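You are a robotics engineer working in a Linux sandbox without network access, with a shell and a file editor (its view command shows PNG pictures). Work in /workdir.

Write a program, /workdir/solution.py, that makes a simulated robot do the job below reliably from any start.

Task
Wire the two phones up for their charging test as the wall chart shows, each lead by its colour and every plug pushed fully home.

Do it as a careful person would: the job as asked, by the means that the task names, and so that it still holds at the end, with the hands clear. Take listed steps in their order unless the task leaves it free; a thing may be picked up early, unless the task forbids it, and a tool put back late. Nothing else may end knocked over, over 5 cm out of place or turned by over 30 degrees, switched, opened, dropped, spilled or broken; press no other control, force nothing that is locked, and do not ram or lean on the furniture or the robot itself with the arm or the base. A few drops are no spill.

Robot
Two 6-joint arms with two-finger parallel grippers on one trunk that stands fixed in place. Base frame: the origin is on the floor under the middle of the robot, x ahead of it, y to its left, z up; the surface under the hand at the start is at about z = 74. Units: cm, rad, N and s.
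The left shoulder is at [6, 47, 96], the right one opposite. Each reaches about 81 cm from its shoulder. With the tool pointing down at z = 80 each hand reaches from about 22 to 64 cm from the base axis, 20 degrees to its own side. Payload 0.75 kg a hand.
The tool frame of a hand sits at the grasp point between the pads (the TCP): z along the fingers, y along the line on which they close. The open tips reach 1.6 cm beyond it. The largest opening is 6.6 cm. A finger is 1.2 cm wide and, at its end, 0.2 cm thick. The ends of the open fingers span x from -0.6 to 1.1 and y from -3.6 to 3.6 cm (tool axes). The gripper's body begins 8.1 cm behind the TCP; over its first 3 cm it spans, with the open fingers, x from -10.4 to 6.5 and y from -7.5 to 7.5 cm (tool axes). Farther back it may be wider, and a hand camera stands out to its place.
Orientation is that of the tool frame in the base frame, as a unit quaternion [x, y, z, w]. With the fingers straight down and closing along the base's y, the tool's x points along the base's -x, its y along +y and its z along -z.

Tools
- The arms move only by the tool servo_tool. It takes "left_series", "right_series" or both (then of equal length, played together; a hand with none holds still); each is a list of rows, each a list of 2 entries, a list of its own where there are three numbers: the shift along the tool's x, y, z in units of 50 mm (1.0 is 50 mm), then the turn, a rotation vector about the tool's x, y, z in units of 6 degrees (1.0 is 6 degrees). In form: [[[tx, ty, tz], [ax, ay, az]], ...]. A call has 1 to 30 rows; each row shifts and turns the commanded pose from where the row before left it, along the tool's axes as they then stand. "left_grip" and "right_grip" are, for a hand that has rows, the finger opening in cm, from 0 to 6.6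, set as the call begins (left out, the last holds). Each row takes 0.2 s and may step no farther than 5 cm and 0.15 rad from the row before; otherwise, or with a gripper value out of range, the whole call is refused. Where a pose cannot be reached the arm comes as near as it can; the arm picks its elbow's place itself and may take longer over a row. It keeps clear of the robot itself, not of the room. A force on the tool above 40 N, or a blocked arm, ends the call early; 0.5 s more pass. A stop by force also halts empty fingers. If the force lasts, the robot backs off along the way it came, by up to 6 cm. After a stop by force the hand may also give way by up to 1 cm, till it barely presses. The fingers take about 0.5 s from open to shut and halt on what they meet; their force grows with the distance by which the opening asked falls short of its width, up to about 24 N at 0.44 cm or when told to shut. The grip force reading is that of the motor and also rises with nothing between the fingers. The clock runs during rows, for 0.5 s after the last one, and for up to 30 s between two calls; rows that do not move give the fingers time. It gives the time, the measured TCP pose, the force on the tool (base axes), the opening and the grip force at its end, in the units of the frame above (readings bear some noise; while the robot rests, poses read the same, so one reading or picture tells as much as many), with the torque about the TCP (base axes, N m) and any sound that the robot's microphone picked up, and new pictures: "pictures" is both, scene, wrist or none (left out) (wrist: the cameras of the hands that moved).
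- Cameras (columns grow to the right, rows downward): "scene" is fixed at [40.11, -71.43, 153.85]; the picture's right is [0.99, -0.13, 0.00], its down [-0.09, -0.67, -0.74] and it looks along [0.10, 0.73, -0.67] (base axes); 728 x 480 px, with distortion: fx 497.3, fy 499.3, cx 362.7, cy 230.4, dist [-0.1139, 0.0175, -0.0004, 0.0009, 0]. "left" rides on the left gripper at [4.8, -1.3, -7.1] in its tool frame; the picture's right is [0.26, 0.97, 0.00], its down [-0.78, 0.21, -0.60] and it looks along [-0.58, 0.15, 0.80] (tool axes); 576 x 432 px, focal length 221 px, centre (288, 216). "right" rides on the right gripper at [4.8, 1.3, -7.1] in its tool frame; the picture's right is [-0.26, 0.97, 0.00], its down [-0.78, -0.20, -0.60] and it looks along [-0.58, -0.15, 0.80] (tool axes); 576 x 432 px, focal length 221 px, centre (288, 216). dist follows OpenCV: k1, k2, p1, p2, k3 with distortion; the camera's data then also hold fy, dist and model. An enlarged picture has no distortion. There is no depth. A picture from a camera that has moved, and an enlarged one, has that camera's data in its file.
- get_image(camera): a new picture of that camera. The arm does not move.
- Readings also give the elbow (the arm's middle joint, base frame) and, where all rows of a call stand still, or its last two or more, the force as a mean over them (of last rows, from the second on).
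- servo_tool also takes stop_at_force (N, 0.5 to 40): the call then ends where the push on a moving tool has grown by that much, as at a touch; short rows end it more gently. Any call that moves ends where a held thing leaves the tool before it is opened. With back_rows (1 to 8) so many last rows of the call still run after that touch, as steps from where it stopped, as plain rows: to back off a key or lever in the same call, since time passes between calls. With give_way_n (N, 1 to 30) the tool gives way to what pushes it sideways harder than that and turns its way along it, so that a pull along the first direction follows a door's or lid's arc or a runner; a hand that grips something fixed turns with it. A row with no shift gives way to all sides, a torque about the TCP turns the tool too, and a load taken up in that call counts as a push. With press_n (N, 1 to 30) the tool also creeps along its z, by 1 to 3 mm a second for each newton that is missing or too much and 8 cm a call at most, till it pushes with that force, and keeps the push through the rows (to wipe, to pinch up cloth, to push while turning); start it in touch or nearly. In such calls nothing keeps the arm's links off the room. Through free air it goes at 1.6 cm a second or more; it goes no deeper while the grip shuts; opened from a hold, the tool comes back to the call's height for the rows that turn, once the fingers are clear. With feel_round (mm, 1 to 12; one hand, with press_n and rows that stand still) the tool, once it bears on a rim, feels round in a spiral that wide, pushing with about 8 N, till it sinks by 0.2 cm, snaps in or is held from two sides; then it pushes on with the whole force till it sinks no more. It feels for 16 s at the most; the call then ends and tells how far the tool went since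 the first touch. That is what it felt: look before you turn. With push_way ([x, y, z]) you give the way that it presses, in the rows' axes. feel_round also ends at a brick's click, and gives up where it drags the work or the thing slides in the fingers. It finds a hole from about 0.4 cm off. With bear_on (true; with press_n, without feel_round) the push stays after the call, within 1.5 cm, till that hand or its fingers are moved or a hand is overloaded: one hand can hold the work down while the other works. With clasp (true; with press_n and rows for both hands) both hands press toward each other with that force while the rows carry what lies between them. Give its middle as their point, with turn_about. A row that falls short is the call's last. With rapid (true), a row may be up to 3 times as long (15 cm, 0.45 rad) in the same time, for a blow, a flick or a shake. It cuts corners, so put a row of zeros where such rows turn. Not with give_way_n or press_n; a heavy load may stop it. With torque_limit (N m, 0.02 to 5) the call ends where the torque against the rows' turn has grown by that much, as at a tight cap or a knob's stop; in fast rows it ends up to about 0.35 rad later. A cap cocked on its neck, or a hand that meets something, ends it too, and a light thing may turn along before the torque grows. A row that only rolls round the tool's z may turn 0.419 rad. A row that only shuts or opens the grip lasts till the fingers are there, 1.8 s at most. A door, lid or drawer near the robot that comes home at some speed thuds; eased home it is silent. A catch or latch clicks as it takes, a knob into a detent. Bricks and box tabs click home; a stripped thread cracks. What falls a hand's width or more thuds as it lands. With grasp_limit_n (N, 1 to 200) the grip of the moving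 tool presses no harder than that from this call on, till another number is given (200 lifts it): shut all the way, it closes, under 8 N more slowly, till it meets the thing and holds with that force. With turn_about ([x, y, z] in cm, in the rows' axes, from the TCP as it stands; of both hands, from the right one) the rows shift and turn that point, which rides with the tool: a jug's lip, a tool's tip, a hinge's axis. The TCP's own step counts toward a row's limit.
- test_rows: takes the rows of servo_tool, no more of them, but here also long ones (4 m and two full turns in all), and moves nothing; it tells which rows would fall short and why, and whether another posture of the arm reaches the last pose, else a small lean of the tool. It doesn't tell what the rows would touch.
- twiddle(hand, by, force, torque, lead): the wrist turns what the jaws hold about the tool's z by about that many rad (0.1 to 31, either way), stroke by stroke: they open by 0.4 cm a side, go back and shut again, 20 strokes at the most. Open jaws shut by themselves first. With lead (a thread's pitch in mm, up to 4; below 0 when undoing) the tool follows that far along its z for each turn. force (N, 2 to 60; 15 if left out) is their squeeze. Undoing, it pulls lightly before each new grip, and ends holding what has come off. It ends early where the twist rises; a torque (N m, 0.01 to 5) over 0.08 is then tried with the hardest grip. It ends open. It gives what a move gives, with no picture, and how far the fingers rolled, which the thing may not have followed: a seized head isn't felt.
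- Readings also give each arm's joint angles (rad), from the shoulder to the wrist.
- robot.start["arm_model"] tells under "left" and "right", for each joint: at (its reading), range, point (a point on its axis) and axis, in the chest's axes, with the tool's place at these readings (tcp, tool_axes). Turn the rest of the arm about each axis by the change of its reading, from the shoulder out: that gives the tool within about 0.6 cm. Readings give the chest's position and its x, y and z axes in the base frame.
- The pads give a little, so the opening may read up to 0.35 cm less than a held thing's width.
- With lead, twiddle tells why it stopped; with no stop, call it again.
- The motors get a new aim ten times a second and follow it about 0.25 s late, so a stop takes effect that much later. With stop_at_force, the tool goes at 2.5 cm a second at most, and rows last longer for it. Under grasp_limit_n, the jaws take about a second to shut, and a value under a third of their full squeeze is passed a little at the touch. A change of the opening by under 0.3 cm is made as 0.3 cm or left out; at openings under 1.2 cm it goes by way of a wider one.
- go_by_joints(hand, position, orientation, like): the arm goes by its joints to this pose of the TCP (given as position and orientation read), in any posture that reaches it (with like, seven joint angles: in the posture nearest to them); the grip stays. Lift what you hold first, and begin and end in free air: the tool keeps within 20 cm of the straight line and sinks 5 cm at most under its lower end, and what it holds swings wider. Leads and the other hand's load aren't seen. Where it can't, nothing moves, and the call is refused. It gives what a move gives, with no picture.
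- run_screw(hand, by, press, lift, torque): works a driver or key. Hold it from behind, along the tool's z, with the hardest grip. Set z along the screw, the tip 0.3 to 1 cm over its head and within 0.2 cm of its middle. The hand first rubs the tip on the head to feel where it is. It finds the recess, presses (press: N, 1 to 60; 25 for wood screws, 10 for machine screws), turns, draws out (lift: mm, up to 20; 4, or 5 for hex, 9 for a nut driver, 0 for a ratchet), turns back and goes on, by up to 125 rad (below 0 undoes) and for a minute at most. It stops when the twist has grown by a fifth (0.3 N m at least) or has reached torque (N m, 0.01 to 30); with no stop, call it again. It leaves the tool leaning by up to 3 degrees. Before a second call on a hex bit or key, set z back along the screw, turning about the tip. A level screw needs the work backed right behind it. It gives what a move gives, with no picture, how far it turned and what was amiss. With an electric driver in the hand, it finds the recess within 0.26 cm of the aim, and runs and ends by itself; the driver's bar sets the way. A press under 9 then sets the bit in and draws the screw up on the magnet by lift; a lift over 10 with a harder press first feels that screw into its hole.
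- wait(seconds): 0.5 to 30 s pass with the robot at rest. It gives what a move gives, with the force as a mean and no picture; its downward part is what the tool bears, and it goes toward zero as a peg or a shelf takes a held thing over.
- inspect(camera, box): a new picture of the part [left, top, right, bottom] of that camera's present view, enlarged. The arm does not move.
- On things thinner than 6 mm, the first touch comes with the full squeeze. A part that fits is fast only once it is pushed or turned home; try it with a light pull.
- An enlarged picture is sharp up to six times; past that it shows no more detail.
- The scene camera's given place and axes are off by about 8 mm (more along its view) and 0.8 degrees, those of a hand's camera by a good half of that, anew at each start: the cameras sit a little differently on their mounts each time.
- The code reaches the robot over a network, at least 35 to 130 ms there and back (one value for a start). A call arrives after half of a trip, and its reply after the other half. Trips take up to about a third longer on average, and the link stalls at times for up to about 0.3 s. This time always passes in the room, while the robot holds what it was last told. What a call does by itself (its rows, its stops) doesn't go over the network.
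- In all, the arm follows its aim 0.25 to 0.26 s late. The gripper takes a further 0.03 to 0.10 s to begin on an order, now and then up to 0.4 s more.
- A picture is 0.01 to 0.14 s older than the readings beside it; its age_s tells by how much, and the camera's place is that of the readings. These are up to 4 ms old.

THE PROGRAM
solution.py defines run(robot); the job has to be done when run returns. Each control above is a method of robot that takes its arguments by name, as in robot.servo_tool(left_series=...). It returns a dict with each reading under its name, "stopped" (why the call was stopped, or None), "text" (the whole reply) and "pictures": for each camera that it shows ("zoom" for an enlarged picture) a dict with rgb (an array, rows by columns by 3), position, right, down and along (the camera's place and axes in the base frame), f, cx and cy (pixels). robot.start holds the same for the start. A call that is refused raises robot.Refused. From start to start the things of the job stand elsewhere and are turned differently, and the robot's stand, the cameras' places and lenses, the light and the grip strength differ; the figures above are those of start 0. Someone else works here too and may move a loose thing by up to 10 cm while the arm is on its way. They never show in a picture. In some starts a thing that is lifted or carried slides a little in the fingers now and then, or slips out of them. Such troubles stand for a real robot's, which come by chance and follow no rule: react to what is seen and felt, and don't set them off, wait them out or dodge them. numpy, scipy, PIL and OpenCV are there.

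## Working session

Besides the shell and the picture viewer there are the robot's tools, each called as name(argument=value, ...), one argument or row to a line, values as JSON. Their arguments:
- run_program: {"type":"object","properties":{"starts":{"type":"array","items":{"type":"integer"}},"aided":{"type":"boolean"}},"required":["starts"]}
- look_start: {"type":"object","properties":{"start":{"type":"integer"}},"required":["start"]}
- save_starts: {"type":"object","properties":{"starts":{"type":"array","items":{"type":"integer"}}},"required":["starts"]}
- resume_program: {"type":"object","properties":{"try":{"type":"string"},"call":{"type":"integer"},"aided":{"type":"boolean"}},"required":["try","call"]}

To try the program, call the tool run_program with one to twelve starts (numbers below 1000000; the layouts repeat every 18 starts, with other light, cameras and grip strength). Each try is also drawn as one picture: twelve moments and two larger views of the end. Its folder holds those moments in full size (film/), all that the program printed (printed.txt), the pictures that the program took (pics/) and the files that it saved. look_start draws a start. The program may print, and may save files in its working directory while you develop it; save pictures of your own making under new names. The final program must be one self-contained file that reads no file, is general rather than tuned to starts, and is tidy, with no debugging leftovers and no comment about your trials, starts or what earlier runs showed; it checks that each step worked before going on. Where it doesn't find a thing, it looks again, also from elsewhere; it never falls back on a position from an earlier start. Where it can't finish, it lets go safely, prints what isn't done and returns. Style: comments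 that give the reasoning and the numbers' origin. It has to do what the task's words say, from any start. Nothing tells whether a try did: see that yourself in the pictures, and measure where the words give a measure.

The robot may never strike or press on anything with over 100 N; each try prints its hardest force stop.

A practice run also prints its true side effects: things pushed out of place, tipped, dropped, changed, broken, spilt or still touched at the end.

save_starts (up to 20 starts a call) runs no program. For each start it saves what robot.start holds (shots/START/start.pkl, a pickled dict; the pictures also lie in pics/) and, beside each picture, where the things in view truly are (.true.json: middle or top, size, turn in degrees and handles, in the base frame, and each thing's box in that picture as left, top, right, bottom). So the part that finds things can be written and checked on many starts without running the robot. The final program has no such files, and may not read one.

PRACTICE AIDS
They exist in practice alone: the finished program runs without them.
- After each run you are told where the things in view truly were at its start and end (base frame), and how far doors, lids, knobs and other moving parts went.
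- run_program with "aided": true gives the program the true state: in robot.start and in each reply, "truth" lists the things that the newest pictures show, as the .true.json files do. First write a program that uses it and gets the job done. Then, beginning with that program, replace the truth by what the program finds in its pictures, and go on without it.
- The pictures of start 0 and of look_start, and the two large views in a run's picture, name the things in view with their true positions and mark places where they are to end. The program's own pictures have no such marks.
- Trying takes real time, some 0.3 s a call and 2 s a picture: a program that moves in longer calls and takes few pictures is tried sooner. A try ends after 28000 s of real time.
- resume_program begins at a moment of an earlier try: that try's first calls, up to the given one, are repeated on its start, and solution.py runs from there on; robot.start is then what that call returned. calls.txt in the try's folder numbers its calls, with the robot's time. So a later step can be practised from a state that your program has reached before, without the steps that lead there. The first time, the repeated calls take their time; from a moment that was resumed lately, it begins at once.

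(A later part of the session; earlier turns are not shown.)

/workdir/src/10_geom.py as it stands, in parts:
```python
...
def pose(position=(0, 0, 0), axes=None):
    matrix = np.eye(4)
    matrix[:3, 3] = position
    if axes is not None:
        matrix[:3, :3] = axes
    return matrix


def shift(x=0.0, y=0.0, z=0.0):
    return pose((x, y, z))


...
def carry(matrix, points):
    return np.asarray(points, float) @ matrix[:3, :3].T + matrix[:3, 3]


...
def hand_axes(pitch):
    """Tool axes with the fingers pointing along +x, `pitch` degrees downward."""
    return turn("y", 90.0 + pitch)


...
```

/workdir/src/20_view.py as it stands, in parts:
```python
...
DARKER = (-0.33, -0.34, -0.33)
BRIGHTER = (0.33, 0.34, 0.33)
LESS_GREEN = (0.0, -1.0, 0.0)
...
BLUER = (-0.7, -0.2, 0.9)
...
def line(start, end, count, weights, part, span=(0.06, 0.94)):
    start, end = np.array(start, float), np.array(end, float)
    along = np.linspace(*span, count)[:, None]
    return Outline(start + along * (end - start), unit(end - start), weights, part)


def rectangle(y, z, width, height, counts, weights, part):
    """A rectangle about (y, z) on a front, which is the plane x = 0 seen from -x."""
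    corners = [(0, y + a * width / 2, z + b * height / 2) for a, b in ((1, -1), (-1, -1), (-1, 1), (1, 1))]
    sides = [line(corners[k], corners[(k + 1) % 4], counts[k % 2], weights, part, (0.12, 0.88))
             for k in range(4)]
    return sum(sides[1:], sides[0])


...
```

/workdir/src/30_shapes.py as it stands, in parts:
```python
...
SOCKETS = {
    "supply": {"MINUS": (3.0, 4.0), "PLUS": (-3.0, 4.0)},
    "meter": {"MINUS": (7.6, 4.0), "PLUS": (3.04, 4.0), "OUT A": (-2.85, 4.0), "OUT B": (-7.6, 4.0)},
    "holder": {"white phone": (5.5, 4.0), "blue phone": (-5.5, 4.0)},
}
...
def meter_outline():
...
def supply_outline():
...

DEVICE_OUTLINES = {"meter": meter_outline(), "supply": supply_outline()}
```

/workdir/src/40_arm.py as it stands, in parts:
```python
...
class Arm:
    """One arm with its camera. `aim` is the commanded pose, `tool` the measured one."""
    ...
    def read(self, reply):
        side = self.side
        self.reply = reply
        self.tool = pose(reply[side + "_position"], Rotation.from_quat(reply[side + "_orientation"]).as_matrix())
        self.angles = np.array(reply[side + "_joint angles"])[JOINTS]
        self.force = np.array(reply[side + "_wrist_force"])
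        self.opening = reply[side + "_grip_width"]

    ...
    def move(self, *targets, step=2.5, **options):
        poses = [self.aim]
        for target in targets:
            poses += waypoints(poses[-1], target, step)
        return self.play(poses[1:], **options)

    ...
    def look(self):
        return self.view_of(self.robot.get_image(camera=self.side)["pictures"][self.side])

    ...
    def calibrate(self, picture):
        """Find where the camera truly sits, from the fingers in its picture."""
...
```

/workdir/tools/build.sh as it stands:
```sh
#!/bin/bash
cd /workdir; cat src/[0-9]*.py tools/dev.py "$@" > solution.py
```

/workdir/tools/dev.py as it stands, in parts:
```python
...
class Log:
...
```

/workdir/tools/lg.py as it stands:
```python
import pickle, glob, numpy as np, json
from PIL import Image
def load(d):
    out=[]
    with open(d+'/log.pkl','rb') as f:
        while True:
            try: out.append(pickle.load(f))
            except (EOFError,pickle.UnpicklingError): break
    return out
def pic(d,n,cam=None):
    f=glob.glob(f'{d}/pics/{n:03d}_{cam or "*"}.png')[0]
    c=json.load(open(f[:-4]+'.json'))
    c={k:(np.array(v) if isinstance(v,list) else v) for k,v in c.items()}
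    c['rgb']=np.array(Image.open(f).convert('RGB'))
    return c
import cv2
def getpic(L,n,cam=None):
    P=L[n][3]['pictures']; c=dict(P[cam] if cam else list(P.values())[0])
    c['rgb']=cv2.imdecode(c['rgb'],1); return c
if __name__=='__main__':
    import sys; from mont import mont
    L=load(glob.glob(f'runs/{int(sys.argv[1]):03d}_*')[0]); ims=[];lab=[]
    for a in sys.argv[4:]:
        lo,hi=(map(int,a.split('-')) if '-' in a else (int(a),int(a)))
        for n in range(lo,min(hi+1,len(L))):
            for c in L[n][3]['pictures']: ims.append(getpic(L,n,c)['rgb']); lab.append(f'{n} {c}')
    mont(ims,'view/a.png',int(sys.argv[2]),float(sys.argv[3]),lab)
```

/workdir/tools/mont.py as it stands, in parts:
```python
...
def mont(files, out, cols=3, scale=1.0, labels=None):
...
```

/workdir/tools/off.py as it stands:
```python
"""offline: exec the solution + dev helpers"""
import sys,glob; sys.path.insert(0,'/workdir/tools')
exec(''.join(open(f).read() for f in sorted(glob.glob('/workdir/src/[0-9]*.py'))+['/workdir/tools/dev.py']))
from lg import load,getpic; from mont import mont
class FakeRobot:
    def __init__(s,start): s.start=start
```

View /workdir/view/a.png

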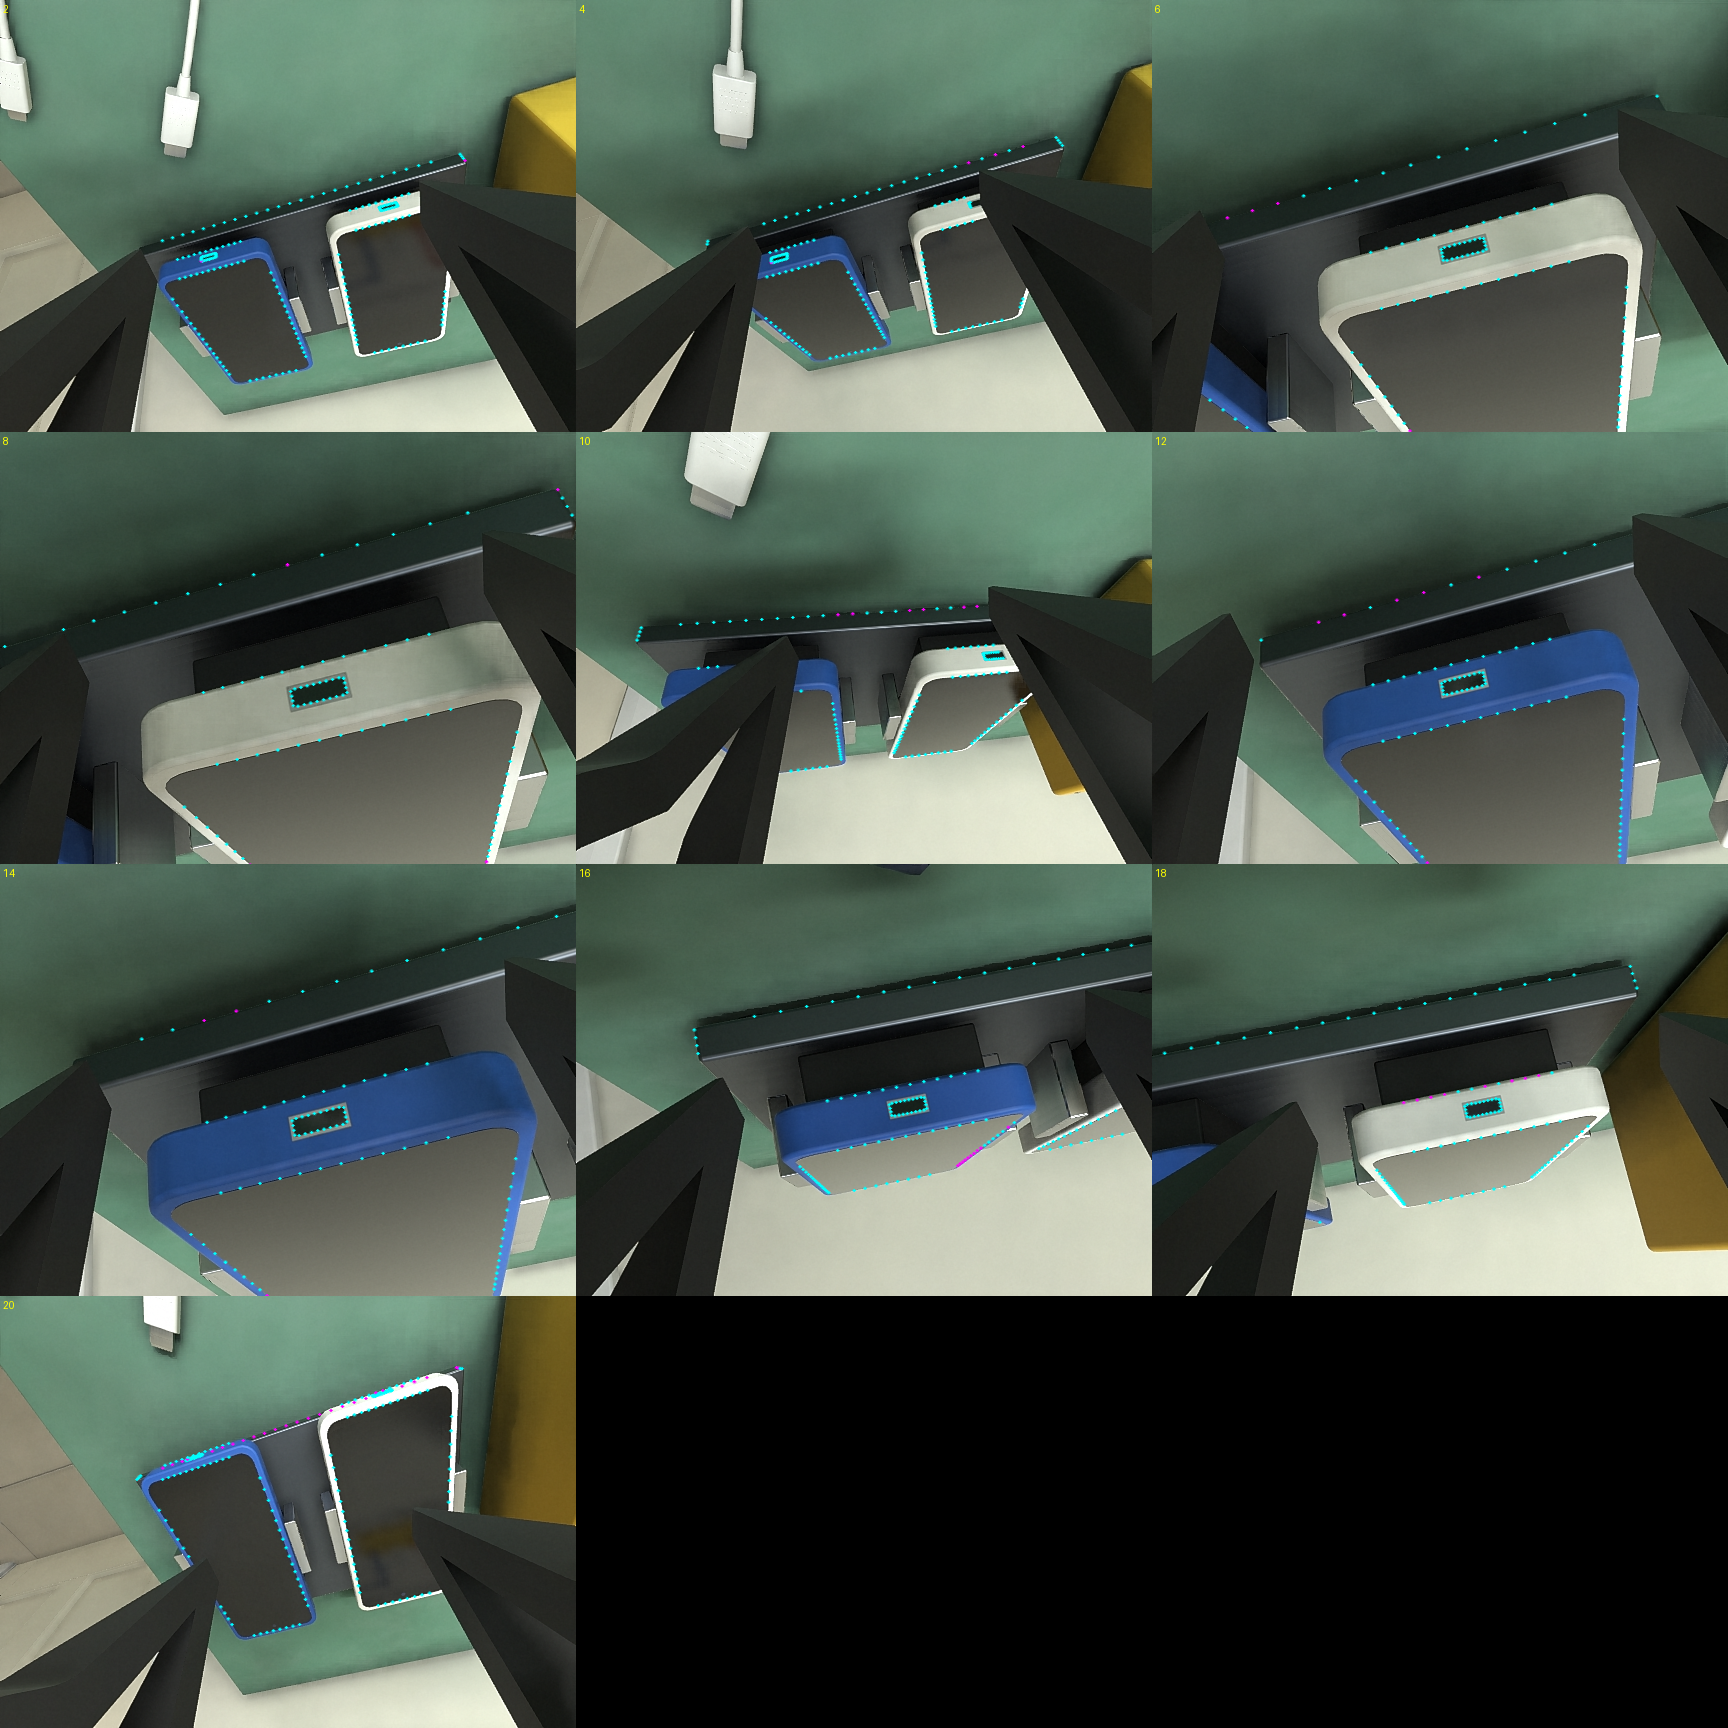

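```bash
cd /workdir && python3 - <<'E'
s=open('src/30_shapes.py').read()
s=s.replace('''DEVICE_OUTLINES = {"meter": meter_outline(), "supply": supply_outline()}''','''def holder_outline():
    outline = line((0.7, 11, 0.3), (0.7, -11, 0.3), 16, LESS_GREEN, "case")
    for (name, (y, z)), weights in zip(SOCKETS["holder"].items(), (BRIGHTER, BLUER)):
        outline += rectangle(y, z, 0.96, 0.37, (8, 4), DARKER, name)
        outline += line((0, y + 2.6, 3.4), (0, y - 2.6, 3.4), 14, weights, "case")
        screen = [(0.41, y + 3.35, 4.7), (0.41, y - 3.35, 4.7), (14.82, y - 3.35, 4.7), (14.82, y + 3.35, 4.7)]
        for k, count in enumerate((14, 14, 6, 14)):
            outline += line(screen[k], screen[(k + 1) % 4], count, np.negative(weights), "display", (0.1, 0.9))
    return outline


DEVICE_OUTLINES = {"meter": meter_outline(), "supply": supply_outline(), "holder": holder_outline()}''')
open('src/30_shapes.py','w').write(s)
E
cat > exp5.py <<'E'
def eye_pose(arm,x,y,z,pitch):
    A=hand_axes(pitch); return pose(np.array([x,y,z])-carry(A,arm.mount[:3,3]),A[:3,:3])
def run(robot):
    robot=Log(robot)
    arms={h:Arm(robot,h) for h in('left','right')}
    for h,a in arms.items(): print(h,a.calibrate(robot.start['pictures'][h]))
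    arms['right'].move(shift(28,-38,104)@hand_axes(90),step=4)
    for h,s in(('left',1),('right',-1)):
        a=arms[h]
        a.move(eye_pose(a,40,14*s,110,100),rest=2,step=4); a.look()
        a.move(eye_pose(a,28,8*s,102,62),rest=2,step=4); a.look()
        a.move(shift(28,38*s,104)@hand_axes(90),step=4)
E
tools/build.sh exp5.py
```

```text
(no output)
```

run_program(
  starts=[18,19,20,21,22,23,24,25,26,27,28,29],
  aided=true,
)

```text
start 18: the program ran to its end; ended at 17 s after 11 calls; force stops 0; side effects: none; picture: runs/010_start18/film.png
truly, at the start (base frame, cm): red lead middle [30.4, 6.1, 74.3]; red banana plug middle [41.2, 12.4, 74.5], turned -79.0 degrees; red banana plug middle [42.8, 4.6, 74.5], turned -79.0 degrees; black lead middle [30.4, 30.5, 74.3]; black banana plug middle [42.8, 31.3, 74.5], turned -105.0 degrees; black banana plug middle [40.7, 23.6, 74.5], turned -105.0 degrees; blue lead middle [27.3, -7.1, 74.2]; blue wide usb plug middle [38.7, -3.1, 74.5], turned -90.0 degrees; blue small usb plug middle [38.8, -11.1, 74.4], turned -90.0 degrees; white lead middle [34.9, -19.7, 74.2]; white wide usb plug middle [46.7, -22.2, 74.5], turned -121.0 degrees; white small usb plug middle [42.6, -29.0, 74.4], turned -121.0 degrees; charge meter middle [58.0, 5.5, 78.8], turned -90.0 degrees; bench supply middle [60.4, 25.4, 81.5], turned -92.0 degrees
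truly, at the end (base frame, cm): red lead middle [30.4, 6.1, 74.3]; red banana plug middle [41.2, 12.4, 74.5], turned -79.0 degrees; red banana plug middle [42.8, 4.6, 74.5], turned -79.0 degrees; black lead middle [30.4, 30.5, 74.3]; black banana plug middle [42.8, 31.3, 74.5], turned -105.0 degrees; black banana plug middle [40.7, 23.6, 74.5], turned -105.0 degrees; blue lead middle [27.3, -7.1, 74.2]; blue wide usb plug middle [38.7, -3.1, 74.5], turned -90.0 degrees; blue small usb plug middle [38.8, -11.1, 74.4], turned -90.0 degrees; white lead middle [34.9, -19.7, 74.2]; white wide usb plug middle [46.7, -22.2, 74.5], turned -121.0 degrees; white small usb plug middle [42.6, -29.0, 74.4], turned -121.0 degrees; bench supply middle [60.4, 25.4, 81.5], turned -92.0 degrees
left True
right True

start 19: the program ran to its end; ended at 16 s after 11 calls; force stops 0; side effects: none; picture: runs/010_start19/film.png
truly, at the start (base frame, cm): red lead middle [31.0, 0.8, 74.3]; red banana plug middle [41.2, 8.0, 74.5], turned -73.0 degrees; red banana plug middle [43.5, 0.4, 74.5], turned -73.0 degrees; black lead middle [25.8, 20.2, 74.3]; black banana plug middle [35.0, 28.6, 74.5], turned -66.0 degrees; black banana plug middle [38.2, 21.2, 74.5], turned -66.0 degrees; blue lead middle [25.7, -2.7, 74.3]; blue wide usb plug middle [37.0, 1.7, 74.5], turned -88.0 degrees; blue small usb plug middle [37.2, -6.3, 74.4], turned -88.0 degrees; white lead middle [32.2, -18.4, 74.2]; white wide usb plug middle [42.9, -12.8, 74.5], turned -82.0 degrees; white small usb plug middle [44.1, -20.7, 74.4], turned -82.0 degrees; charge meter middle [59.7, 4.8, 78.8], turned -94.0 degrees; bench supply middle [62.1, 24.9, 81.5], turned -83.0 degrees;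 phone holder middle [62.2, -19.0, 76.3], turned -85.0 degrees
truly, at the end (base frame, cm): red lead middle [31.0, 0.8, 74.3]; red banana plug middle [41.2, 8.0, 74.5], turned -73.0 degrees; red banana plug middle [43.5, 0.4, 74.5], turned -73.0 degrees; black lead middle [25.8, 20.2, 74.3]; black banana plug middle [35.0, 28.6, 74.5], turned -66.0 degrees; black banana plug middle [38.2, 21.2, 74.5], turned -66.0 degrees; blue lead middle [25.7, -2.7, 74.3]; blue wide usb plug middle [37.0, 1.7, 74.5], turned -88.0 degrees; blue small usb plug middle [37.2, -6.3, 74.4], turned -88.0 degrees; white lead middle [32.2, -18.4, 74.2]; white wide usb plug middle [42.9, -12.8, 74.5], turned -82.0 degrees; white small usb plug middle [44.1, -20.7, 74.4], turned -82.0 degrees; bench supply middle [62.1, 24.9, 81.5], turned -83.0 degrees
left True
right True

start 20: the program ran to its end; ended at 15 s after 11 calls; force stops 0; side effects: none; picture: runs/010_start20/film.png
truly, at the start (base frame, cm): red lead middle [29.6, 0.0, 74.3]; red banana plug middle [41.8, -2.6, 74.5], turned -121.0 degrees; red banana plug middle [37.7, -9.5, 74.5], turned -121.0 degrees; black lead middle [34.0, 10.6, 74.3]; black banana plug middle [46.4, 11.9, 74.5], turned -103.0 degrees; black banana plug middle [44.7, 4.1, 74.5], turned -103.0 degrees; blue lead middle [27.1, -17.4, 74.2]; blue wide usb plug middle [39.0, -15.1, 74.5], turned -99.0 degrees; blue small usb plug middle [37.8, -23.0, 74.4], turned -99.0 degrees; white lead middle [30.0, -33.2, 74.2]; white wide usb plug middle [41.6, -29.6, 74.5], turned -92.0 degrees; white small usb plug middle [41.3, -37.6, 74.4], turned -92.0 degrees; charge meter middle [58.0, -9.5, 78.8], turned -90.0 degrees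; bench supply middle [63.8, 11.0, 81.5], turned -77.0 degrees; phone holder middle [61.3, -33.0, 76.3], turned -98.0 degrees
truly, at the end (base frame, cm): red lead middle [29.6, 0.0, 74.3]; red banana plug middle [41.8, -2.6, 74.5], turned -121.0 degrees; red banana plug middle [37.7, -9.5, 74.5], turned -121.0 degrees; black lead middle [34.0, 10.6, 74.3]; black banana plug middle [46.4, 11.9, 74.5], turned -103.0 degrees; black banana plug middle [44.7, 4.1, 74.5], turned -103.0 degrees; blue lead middle [27.1, -17.4, 74.2]; blue wide usb plug middle [39.0, -15.1, 74.5], turned -99.0 degrees; blue small usb plug middle [37.8, -23.0, 74.4], turned -99.0 degrees; white lead middle [30.0, -33.2, 74.2]; white wide usb plug middle [41.6, -29.6, 74.5], turned -92.0 degrees; white small usb plug middle [41.3, -37.6, 74.4], turned -92.0 degrees; phone holder middle [61.3, -33.0, 76.3], turned -98.0 degrees
left True
right True

start 21: the program ran to its end; ended at 16 s after 11 calls; force stops 0; side effects: none; picture: runs/010_start21/film.png
truly, at the start (base frame, cm): red lead middle [32.9, 20.5, 74.3]; red banana plug middle [45.3, 21.3, 74.5], turned -105.0 degrees; red banana plug middle [43.2, 13.6, 74.5], turned -105.0 degrees; black lead middle [26.1, 30.7, 74.3]; black banana plug middle [38.0, 34.4, 74.5], turned -91.0 degrees; black banana plug middle [37.8, 26.4, 74.5], turned -91.0 degrees; blue lead middle [31.0, -5.9, 74.2]; blue wide usb plug middle [42.4, -1.9, 74.5], turned -90.0 degrees; blue small usb plug middle [42.4, -9.9, 74.4], turned -90.0 degrees; white lead middle [28.3, -17.2, 74.2]; white wide usb plug middle [40.0, -14.4, 74.5], turned -96.0 degrees; white small usb plug middle [39.2, -22.4, 74.4], turned -96.0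 degrees; phone holder middle [58.5, -14.9, 76.3], turned -86.0 degrees; charge meter middle [60.5, 9.2, 78.8], turned -88.0 degrees; bench supply middle [61.8, 30.6, 81.5], turned -83.0 degrees
truly, at the end (base frame, cm): red lead middle [32.9, 20.5, 74.3]; red banana plug middle [45.3, 21.3, 74.5], turned -105.0 degrees; red banana plug middle [43.2, 13.6, 74.5], turned -105.0 degrees; black lead middle [26.1, 30.7, 74.3]; black banana plug middle [38.0, 34.4, 74.5], turned -91.0 degrees; black banana plug middle [37.8, 26.4, 74.5], turned -91.0 degrees; blue lead middle [31.0, -5.9, 74.2]; blue wide usb plug middle [42.4, -1.9, 74.5], turned -90.0 degrees; blue small usb plug middle [42.4, -9.9, 74.4], turned -90.0 degrees; white lead middle [28.3, -17.2, 74.2]; white wide usb plug middle [40.0, -14.4, 74.5], turned -96.0 degrees; white small usb plug middle [39.2, -22.4, 74.4], turned -96.0 degrees; bench supply middle [61.8, 30.6, 81.5], turned -83.0 degrees
left True
right True

start 22: the program ran to its end; ended at 16 s after 11 calls; force stops 0; side effects: none; picture: runs/010_start22/film.png
truly, at the start (base frame, cm): red lead middle [32.7, 2.5, 74.3]; red banana plug middle [44.2, 7.4, 74.5], turned -86.0 degrees; red banana plug middle [44.8, -0.6, 74.5], turned -86.0 degrees; black lead middle [27.1, 24.6, 74.3]; black banana plug middle [39.6, 24.0, 74.5], turned -112.0 degrees; black banana plug middle [36.6, 16.5, 74.5], turned -112.0 degrees; blue lead middle [30.3, -2.7, 74.3]; blue wide usb plug middle [40.9, 3.3, 74.5], turned -80.0 degrees; blue small usb plug middle [42.3, -4.6, 74.4], turned -80.0 degrees; white lead middle [28.9, -18.2, 74.2]; white wide usb plug middle [40.3, -14.3, 74.5], turned -91.0 degrees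; white small usb plug middle [40.3, -22.3, 74.4], turned -91.0 degrees; charge meter middle [59.8, 11.3, 78.8], turned -86.0 degrees; bench supply middle [60.8, 31.3, 81.5], turned -83.0 degrees; phone holder middle [64.6, -13.2, 76.3], turned -85.0 degrees
truly, at the end (base frame, cm): red lead middle [32.7, 2.5, 74.3]; red banana plug middle [44.2, 7.4, 74.5], turned -86.0 degrees; red banana plug middle [44.8, -0.6, 74.5], turned -86.0 degrees; black lead middle [27.1, 24.6, 74.3]; black banana plug middle [39.6, 24.0, 74.5], turned -112.0 degrees; black banana plug middle [36.6, 16.5, 74.5], turned -112.0 degrees; blue lead middle [30.3, -2.7, 74.3]; blue wide usb plug middle [40.9, 3.3, 74.5], turned -80.0 degrees; blue small usb plug middle [42.3, -4.6, 74.4], turned -80.0 degrees; white lead middle [28.9, -18.2, 74.2]; white wide usb plug middle [40.3, -14.3, 74.5], turned -91.0 degrees; white small usb plug middle [40.3, -22.3, 74.4], turned -91.0 degrees; bench supply middle [60.8, 31.3, 81.5], turned -83.0 degrees
left True
right True

start 23: the program ran to its end; ended at 16 s after 11 calls; force stops 0; side effects: none; picture: runs/010_start23/film.png
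truly, at the start (base frame, cm): red lead middle [28.8, 14.0, 74.3]; red banana plug middle [39.1, 21.0, 74.5], turned -75.0 degrees; red banana plug middle [41.2, 13.3, 74.5], turned -75.0 degrees; black lead middle [33.6, 30.5, 74.3]; black banana plug middle [44.6, 36.4, 74.5], turned -80.0 degrees; black banana plug middle [46.0, 28.6, 74.5], turned -80.0 degrees; blue lead middle [32.0, -8.5, 74.2]; blue wide usb plug middle [41.5, -1.0, 74.5], turned -71.0 degrees; blue small usb plug middle [44.1, -8.4, 74.4], turned -73.0 degrees; white lead middle [30.0, -14.2, 74.4]; white wide usb plug middle [41.9, -13.3, 74.5], turned -102.0 degrees; white small usb plug middle [40.4, -20.3, 74.4], turned -102.0 degrees; charge meter middle [58.0, 10.5, 78.8], turned -90.0 degrees; bench supply middle [66.0, 31.8, 81.5], turned -72.0 degrees; phone holder middle [58.1, -13.3, 76.3], turned -91.0 degrees
truly, at the end (base frame, cm): red lead middle [28.8, 14.0, 74.3]; red banana plug middle [39.1, 21.0, 74.5], turned -75.0 degrees; red banana plug middle [41.2, 13.3, 74.5], turned -75.0 degrees; black lead middle [33.6, 30.5, 74.3]; black banana plug middle [44.6, 36.4, 74.5], turned -80.0 degrees; black banana plug middle [46.0, 28.6, 74.5], turned -80.0 degrees; blue lead middle [32.0, -8.5, 74.2]; blue wide usb plug middle [41.5, -1.0, 74.5], turned -71.0 degrees; blue small usb plug middle [44.1, -8.4, 74.4], turned -73.0 degrees; white lead middle [30.0, -14.2, 74.4]; white wide usb plug middle [41.9, -13.3, 74.5], turned -102.0 degrees; white small usb plug middle [40.4, -20.3, 74.4], turned -102.0 degrees; bench supply middle [66.0, 31.8, 81.5], turned -72.0 degrees
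left True
right True

start 24: the program ran to its end; ended at 15 s after 11 calls; force stops 0; side effects: none; picture: runs/010_start24/film.png
truly, at the start (base frame, cm): red lead middle [31.5, -3.6, 74.3]; red banana plug middle [41.5, 5.6, 74.5], turned -62.0 degrees; red banana plug middle [42.5, -2.0, 74.6], turned -56.0 degrees; black lead middle [36.0, 22.8, 74.3]; black banana plug middle [46.5, 29.5, 74.5], turned -76.0 degrees; black banana plug middle [48.4, 21.7, 74.5], turned -76.0 degrees; blue lead middle [31.6, -8.0, 74.3]; blue wide usb plug middle [44.6, -8.5, 74.5], turned -105.0 degrees; blue small usb plug middle [40.2, -14.7, 74.4], turned -105.0 degrees; white lead middle [28.6, -32.8, 74.2]; white wide usb plug middle [37.7, -24.8, 74.5], turned -68.0 degrees; white small usb plug middle [40.7, -32.3, 74.4], turned -68.0 degrees; charge meter middle [58.0, 0.5, 78.8], turned -90.0 degrees; bench supply middle [67.1, 19.1, 81.5], turned -93.0 degrees
truly, at the end (base frame, cm): red lead middle [31.5, -3.6, 74.3]; red banana plug middle [41.5, 5.6, 74.5], turned -62.0 degrees; red banana plug middle [42.5, -2.0, 74.6], turned -56.0 degrees; black lead middle [36.0, 22.8, 74.3]; black banana plug middle [46.5, 29.5, 74.5], turned -76.0 degrees; black banana plug middle [48.4, 21.7, 74.5], turned -76.0 degrees; blue lead middle [31.6, -8.0, 74.3]; blue wide usb plug middle [44.6, -8.5, 74.5], turned -105.0 degrees; blue small usb plug middle [40.2, -14.7, 74.4], turned -105.0 degrees; white lead middle [28.6, -32.8, 74.2]; white wide usb plug middle [37.7, -24.8, 74.5], turned -68.0 degrees; white small usb plug middle [40.7, -32.3, 74.4], turned -68.0 degrees; phone holder middle [57.7, -25.0, 76.3], turned -90.0 degrees
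left True
right True

start 25: the program ran to its end; ended at 15 s after 11 calls; force stops 0; side effects: none; picture: runs/010_start25/film.png
truly, at the start (base frame, cm): red lead middle [32.0, -6.8, 74.3]; red banana plug middle [43.3, -1.8, 74.5], turned -90.0 degrees; red banana plug middle [44.3, -9.8, 74.5], turned -84.0 degrees; black lead middle [30.2, 11.9, 74.3]; black banana plug middle [42.4, 14.3, 74.5], turned -98.0 degrees; black banana plug middle [41.4, 6.4, 74.5], turned -98.0 degrees; blue lead middle [25.8, -8.0, 74.3]; blue wide usb plug middle [38.1, -7.2, 74.5], turned -106.0 degrees; blue small usb plug middle [35.6, -14.7, 74.4], turned -102.0 degrees; white lead middle [30.9, -25.1, 74.2]; white wide usb plug middle [42.9, -23.6, 74.5], turned -102.0 degrees; white small usb plug middle [41.3, -31.4, 74.4], turned -102.0 degrees; bench supply middle [60.5, 14.5, 81.5], turned -92.0 degrees; charge meter middle [58.1, -4.5, 78.8], turned -87.0 degrees; phone holder middle [57.5, -29.4, 76.3], turned -92.0 degrees
truly, at the end (base frame, cm): red lead middle [32.0, -6.8, 74.3]; red banana plug middle [43.3, -1.8, 74.5], turned -90.0 degrees; red banana plug middle [44.3, -9.8, 74.5], turned -84.0 degrees; black lead middle [30.2, 11.9, 74.3]; black banana plug middle [42.4, 14.3, 74.5], turned -98.0 degrees; black banana plug middle [41.4, 6.4, 74.5], turned -98.0 degrees; blue lead middle [25.8, -8.0, 74.3]; blue wide usb plug middle [38.1, -7.2, 74.5], turned -106.0 degrees; blue small usb plug middle [35.6, -14.7, 74.4], turned -102.0 degrees; white lead middle [30.9, -25.1, 74.2]; white wide usb plug middle [42.9, -23.6, 74.5], turned -102.0 degrees; white small usb plug middle [41.3, -31.4, 74.4], turned -102.0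 degrees; phone holder middle [57.5, -29.4, 76.3], turned -92.0 degrees
left True
right True

start 26: the program ran to its end; ended at 16 s after 11 calls; force stops 0; side effects: none; picture: runs/010_start26/film.png
truly, at the start (base frame, cm): red lead middle [36.1, 14.1, 74.3]; red banana plug middle [48.4, 16.0, 74.5], turned -100.0 degrees; red banana plug middle [47.0, 8.1, 74.5], turned -100.0 degrees; black lead middle [34.7, 27.6, 74.3]; black banana plug middle [45.8, 33.4, 74.5], turned -81.0 degrees; black banana plug middle [47.0, 25.5, 74.5], turned -81.0 degrees; blue lead middle [33.9, -2.7, 74.2]; blue wide usb plug middle [46.0, -3.7, 74.5], turned -114.0 degrees; blue small usb plug middle [42.8, -11.0, 74.4], turned -114.0 degrees; white lead middle [34.5, -16.9, 74.2]; white wide usb plug middle [46.3, -19.3, 74.5], turned -121.0 degrees; white small usb plug middle [42.2, -26.2, 74.4], turned -121.0 degrees; phone holder middle [61.8, -19.2, 76.3], turned -95.0 degrees; charge meter middle [62.0, 5.1, 78.8], turned -85.0 degrees; bench supply middle [66.7, 25.0, 81.5], turned -82.0 degrees
truly, at the end (base frame, cm): red lead middle [36.1, 14.1, 74.3]; red banana plug middle [48.4, 16.0, 74.5], turned -100.0 degrees; red banana plug middle [47.0, 8.1, 74.5], turned -100.0 degrees; black lead middle [34.7, 27.6, 74.3]; black banana plug middle [45.8, 33.4, 74.5], turned -81.0 degrees; black banana plug middle [47.0, 25.5, 74.5], turned -81.0 degrees; blue lead middle [33.9, -2.7, 74.2]; blue wide usb plug middle [46.0, -3.7, 74.5], turned -114.0 degrees; blue small usb plug middle [42.8, -11.0, 74.4], turned -114.0 degrees; white lead middle [34.5, -16.9, 74.2]; white wide usb plug middle [46.3, -19.3, 74.5], turned -121.0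 degrees; white small usb plug middle [42.2, -26.2, 74.4], turned -121.0 degrees
left True
right True

start 27: the program ran to its end; ended at 15 s after 11 calls; force stops 0; side effects: none; picture: runs/010_start27/film.png
truly, at the start (base frame, cm): red lead middle [34.3, 10.0, 74.3]; red banana plug middle [46.5, 12.7, 74.5], turned -96.0 degrees; red banana plug middle [45.7, 4.7, 74.5], turned -96.0 degrees; black lead middle [25.3, 27.8, 74.3]; black banana plug middle [36.1, 34.1, 74.5], turned -78.0 degrees; black banana plug middle [37.7, 26.3, 74.5], turned -78.0 degrees; blue lead middle [27.2, -0.2, 74.2]; blue wide usb plug middle [39.1, 2.3, 74.5], turned -98.0 degrees; blue small usb plug middle [38.0, -5.6, 74.4], turned -98.0 degrees; white lead middle [28.0, -18.9, 74.2]; white wide usb plug middle [38.7, -13.4, 74.5], turned -82.0 degrees; white small usb plug middle [39.9, -21.4, 74.4], turned -82.0 degrees; charge meter middle [59.3, 11.1, 78.8], turned -89.0 degrees; bench supply middle [66.7, 31.6, 81.5], turned -79.0 degrees; phone holder middle [65.4, -14.4, 76.3], turned -94.0 degrees
truly, at the end (base frame, cm): red lead middle [34.3, 10.0, 74.3]; red banana plug middle [46.5, 12.7, 74.5], turned -96.0 degrees; red banana plug middle [45.7, 4.7, 74.5], turned -96.0 degrees; black lead middle [25.3, 27.8, 74.3]; black banana plug middle [36.1, 34.1, 74.5], turned -78.0 degrees; black banana plug middle [37.7, 26.3, 74.5], turned -78.0 degrees; blue lead middle [27.2, -0.2, 74.2]; blue wide usb plug middle [39.1, 2.3, 74.5], turned -98.0 degrees; blue small usb plug middle [38.0, -5.6, 74.4], turned -98.0 degrees; white lead middle [28.0, -18.9, 74.2]; white wide usb plug middle [38.7, -13.4, 74.5], turned -82.0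 degrees; white small usb plug middle [39.9, -21.4, 74.4], turned -82.0 degrees
left True
right True

start 28: the program ran to its end; ended at 16 s after 11 calls; force stops 0; side effects: none; picture: runs/010_start28/film.png
truly, at the start (base frame, cm): red lead middle [33.1, -4.9, 74.4]; red banana plug middle [45.0, -1.0, 74.5], turned -88.0 degrees; red banana plug middle [44.9, -9.0, 74.5], turned -91.0 degrees; black lead middle [31.9, 3.2, 74.4]; black banana plug middle [39.6, 13.0, 74.5], turned -55.0 degrees; black banana plug middle [43.9, 6.2, 74.5], turned -59.0 degrees; blue lead middle [39.6, -24.8, 74.2]; blue wide usb plug middle [49.6, -18.1, 74.5], turned -76.0 degrees; blue small usb plug middle [51.6, -25.8, 74.4], turned -76.0 degrees; white lead middle [37.1, -40.4, 74.2]; white wide usb plug middle [46.1, -32.3, 74.5], turned -67.0 degrees; white small usb plug middle [49.2, -39.6, 74.4], turned -67.0 degrees; charge meter middle [60.6, -10.0, 78.8], turned -90.0 degrees; bench supply middle [65.6, 9.9, 81.5], turned -81.0 degrees
truly, at the end (base frame, cm): red lead middle [33.1, -4.9, 74.4]; red banana plug middle [45.0, -1.0, 74.5], turned -88.0 degrees; red banana plug middle [44.9, -9.0, 74.5], turned -91.0 degrees; black lead middle [31.9, 3.2, 74.4]; black banana plug middle [39.6, 13.0, 74.5], turned -55.0 degrees; black banana plug middle [43.9, 6.2, 74.5], turned -59.0 degrees; blue lead middle [39.6, -24.8, 74.2]; blue wide usb plug middle [49.6, -18.1, 74.5], turned -76.0 degrees; blue small usb plug middle [51.6, -25.8, 74.4], turned -76.0 degrees; white lead middle [37.1, -40.4, 74.2]; white wide usb plug middle [46.1, -32.3, 74.5], turned -67.0 degrees; white small usb plug middle [49.2, -39.6, 74.4],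 turned -67.0 degrees
left True
right True

start 29: the program ran to its end; ended at 16 s after 11 calls; force stops 0; side effects: none; picture: runs/010_start29/film.png
truly, at the start (base frame, cm): red lead middle [32.4, 0.4, 74.3]; red banana plug middle [43.8, 5.5, 74.5], turned -85.0 degrees; red banana plug middle [44.5, -2.5, 74.5], turned -85.0 degrees; black lead middle [31.1, 18.5, 74.3]; black banana plug middle [42.4, 23.7, 74.5], turned -84.0 degrees; black banana plug middle [43.2, 15.7, 74.5], turned -84.0 degrees; blue lead middle [30.5, -18.1, 74.2]; blue wide usb plug middle [37.2, -8.1, 74.5], turned -53.0 degrees; blue small usb plug middle [42.0, -14.5, 74.4], turned -53.0 degrees; white lead middle [31.0, -29.6, 74.2]; white wide usb plug middle [42.4, -25.6, 74.5], turned -90.0 degrees; white small usb plug middle [42.4, -33.6, 74.4], turned -90.0 degrees; charge meter middle [57.5, -0.8, 78.8], turned -87.0 degrees; phone holder middle [61.4, -24.5, 76.3], turned -89.0 degrees; bench supply middle [60.6, 22.0, 81.5], turned -70.0 degrees
truly, at the end (base frame, cm): red lead middle [32.4, 0.4, 74.3]; red banana plug middle [43.8, 5.5, 74.5], turned -85.0 degrees; red banana plug middle [44.5, -2.5, 74.5], turned -85.0 degrees; black lead middle [31.1, 18.5, 74.3]; black banana plug middle [42.4, 23.7, 74.5], turned -84.0 degrees; black banana plug middle [43.2, 15.7, 74.5], turned -84.0 degrees; blue lead middle [30.5, -18.1, 74.2]; blue wide usb plug middle [37.2, -8.1, 74.5], turned -53.0 degrees; blue small usb plug middle [42.0, -14.5, 74.4], turned -53.0 degrees; white lead middle [31.0, -29.6, 74.2]; white wide usb plug middle [42.4, -25.6, 74.5], turned -90.0 degrees; white small usb plug middle [42.4, -33.6, 74.4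], turned -90.0 degrees; bench supply middle [60.6, 22.0, 81.5], turned -70.0 degrees
left True
right True
```

```bash
cd /workdir; python3 - <<'E'
exec(open('/workdir/tools/off.py').read())
ims=[];lab=[]
for s in range(18,30):
    L=load(f'runs/010_start{s}')
    for n in ((3,10) if s%2 else (8,5)): ims.append(getpic(L,n)['rgb']); lab.append(f'{s} {n}')
mont(ims,'view/a.png',4,.8,lab)
E
```

```text
(no output)
```

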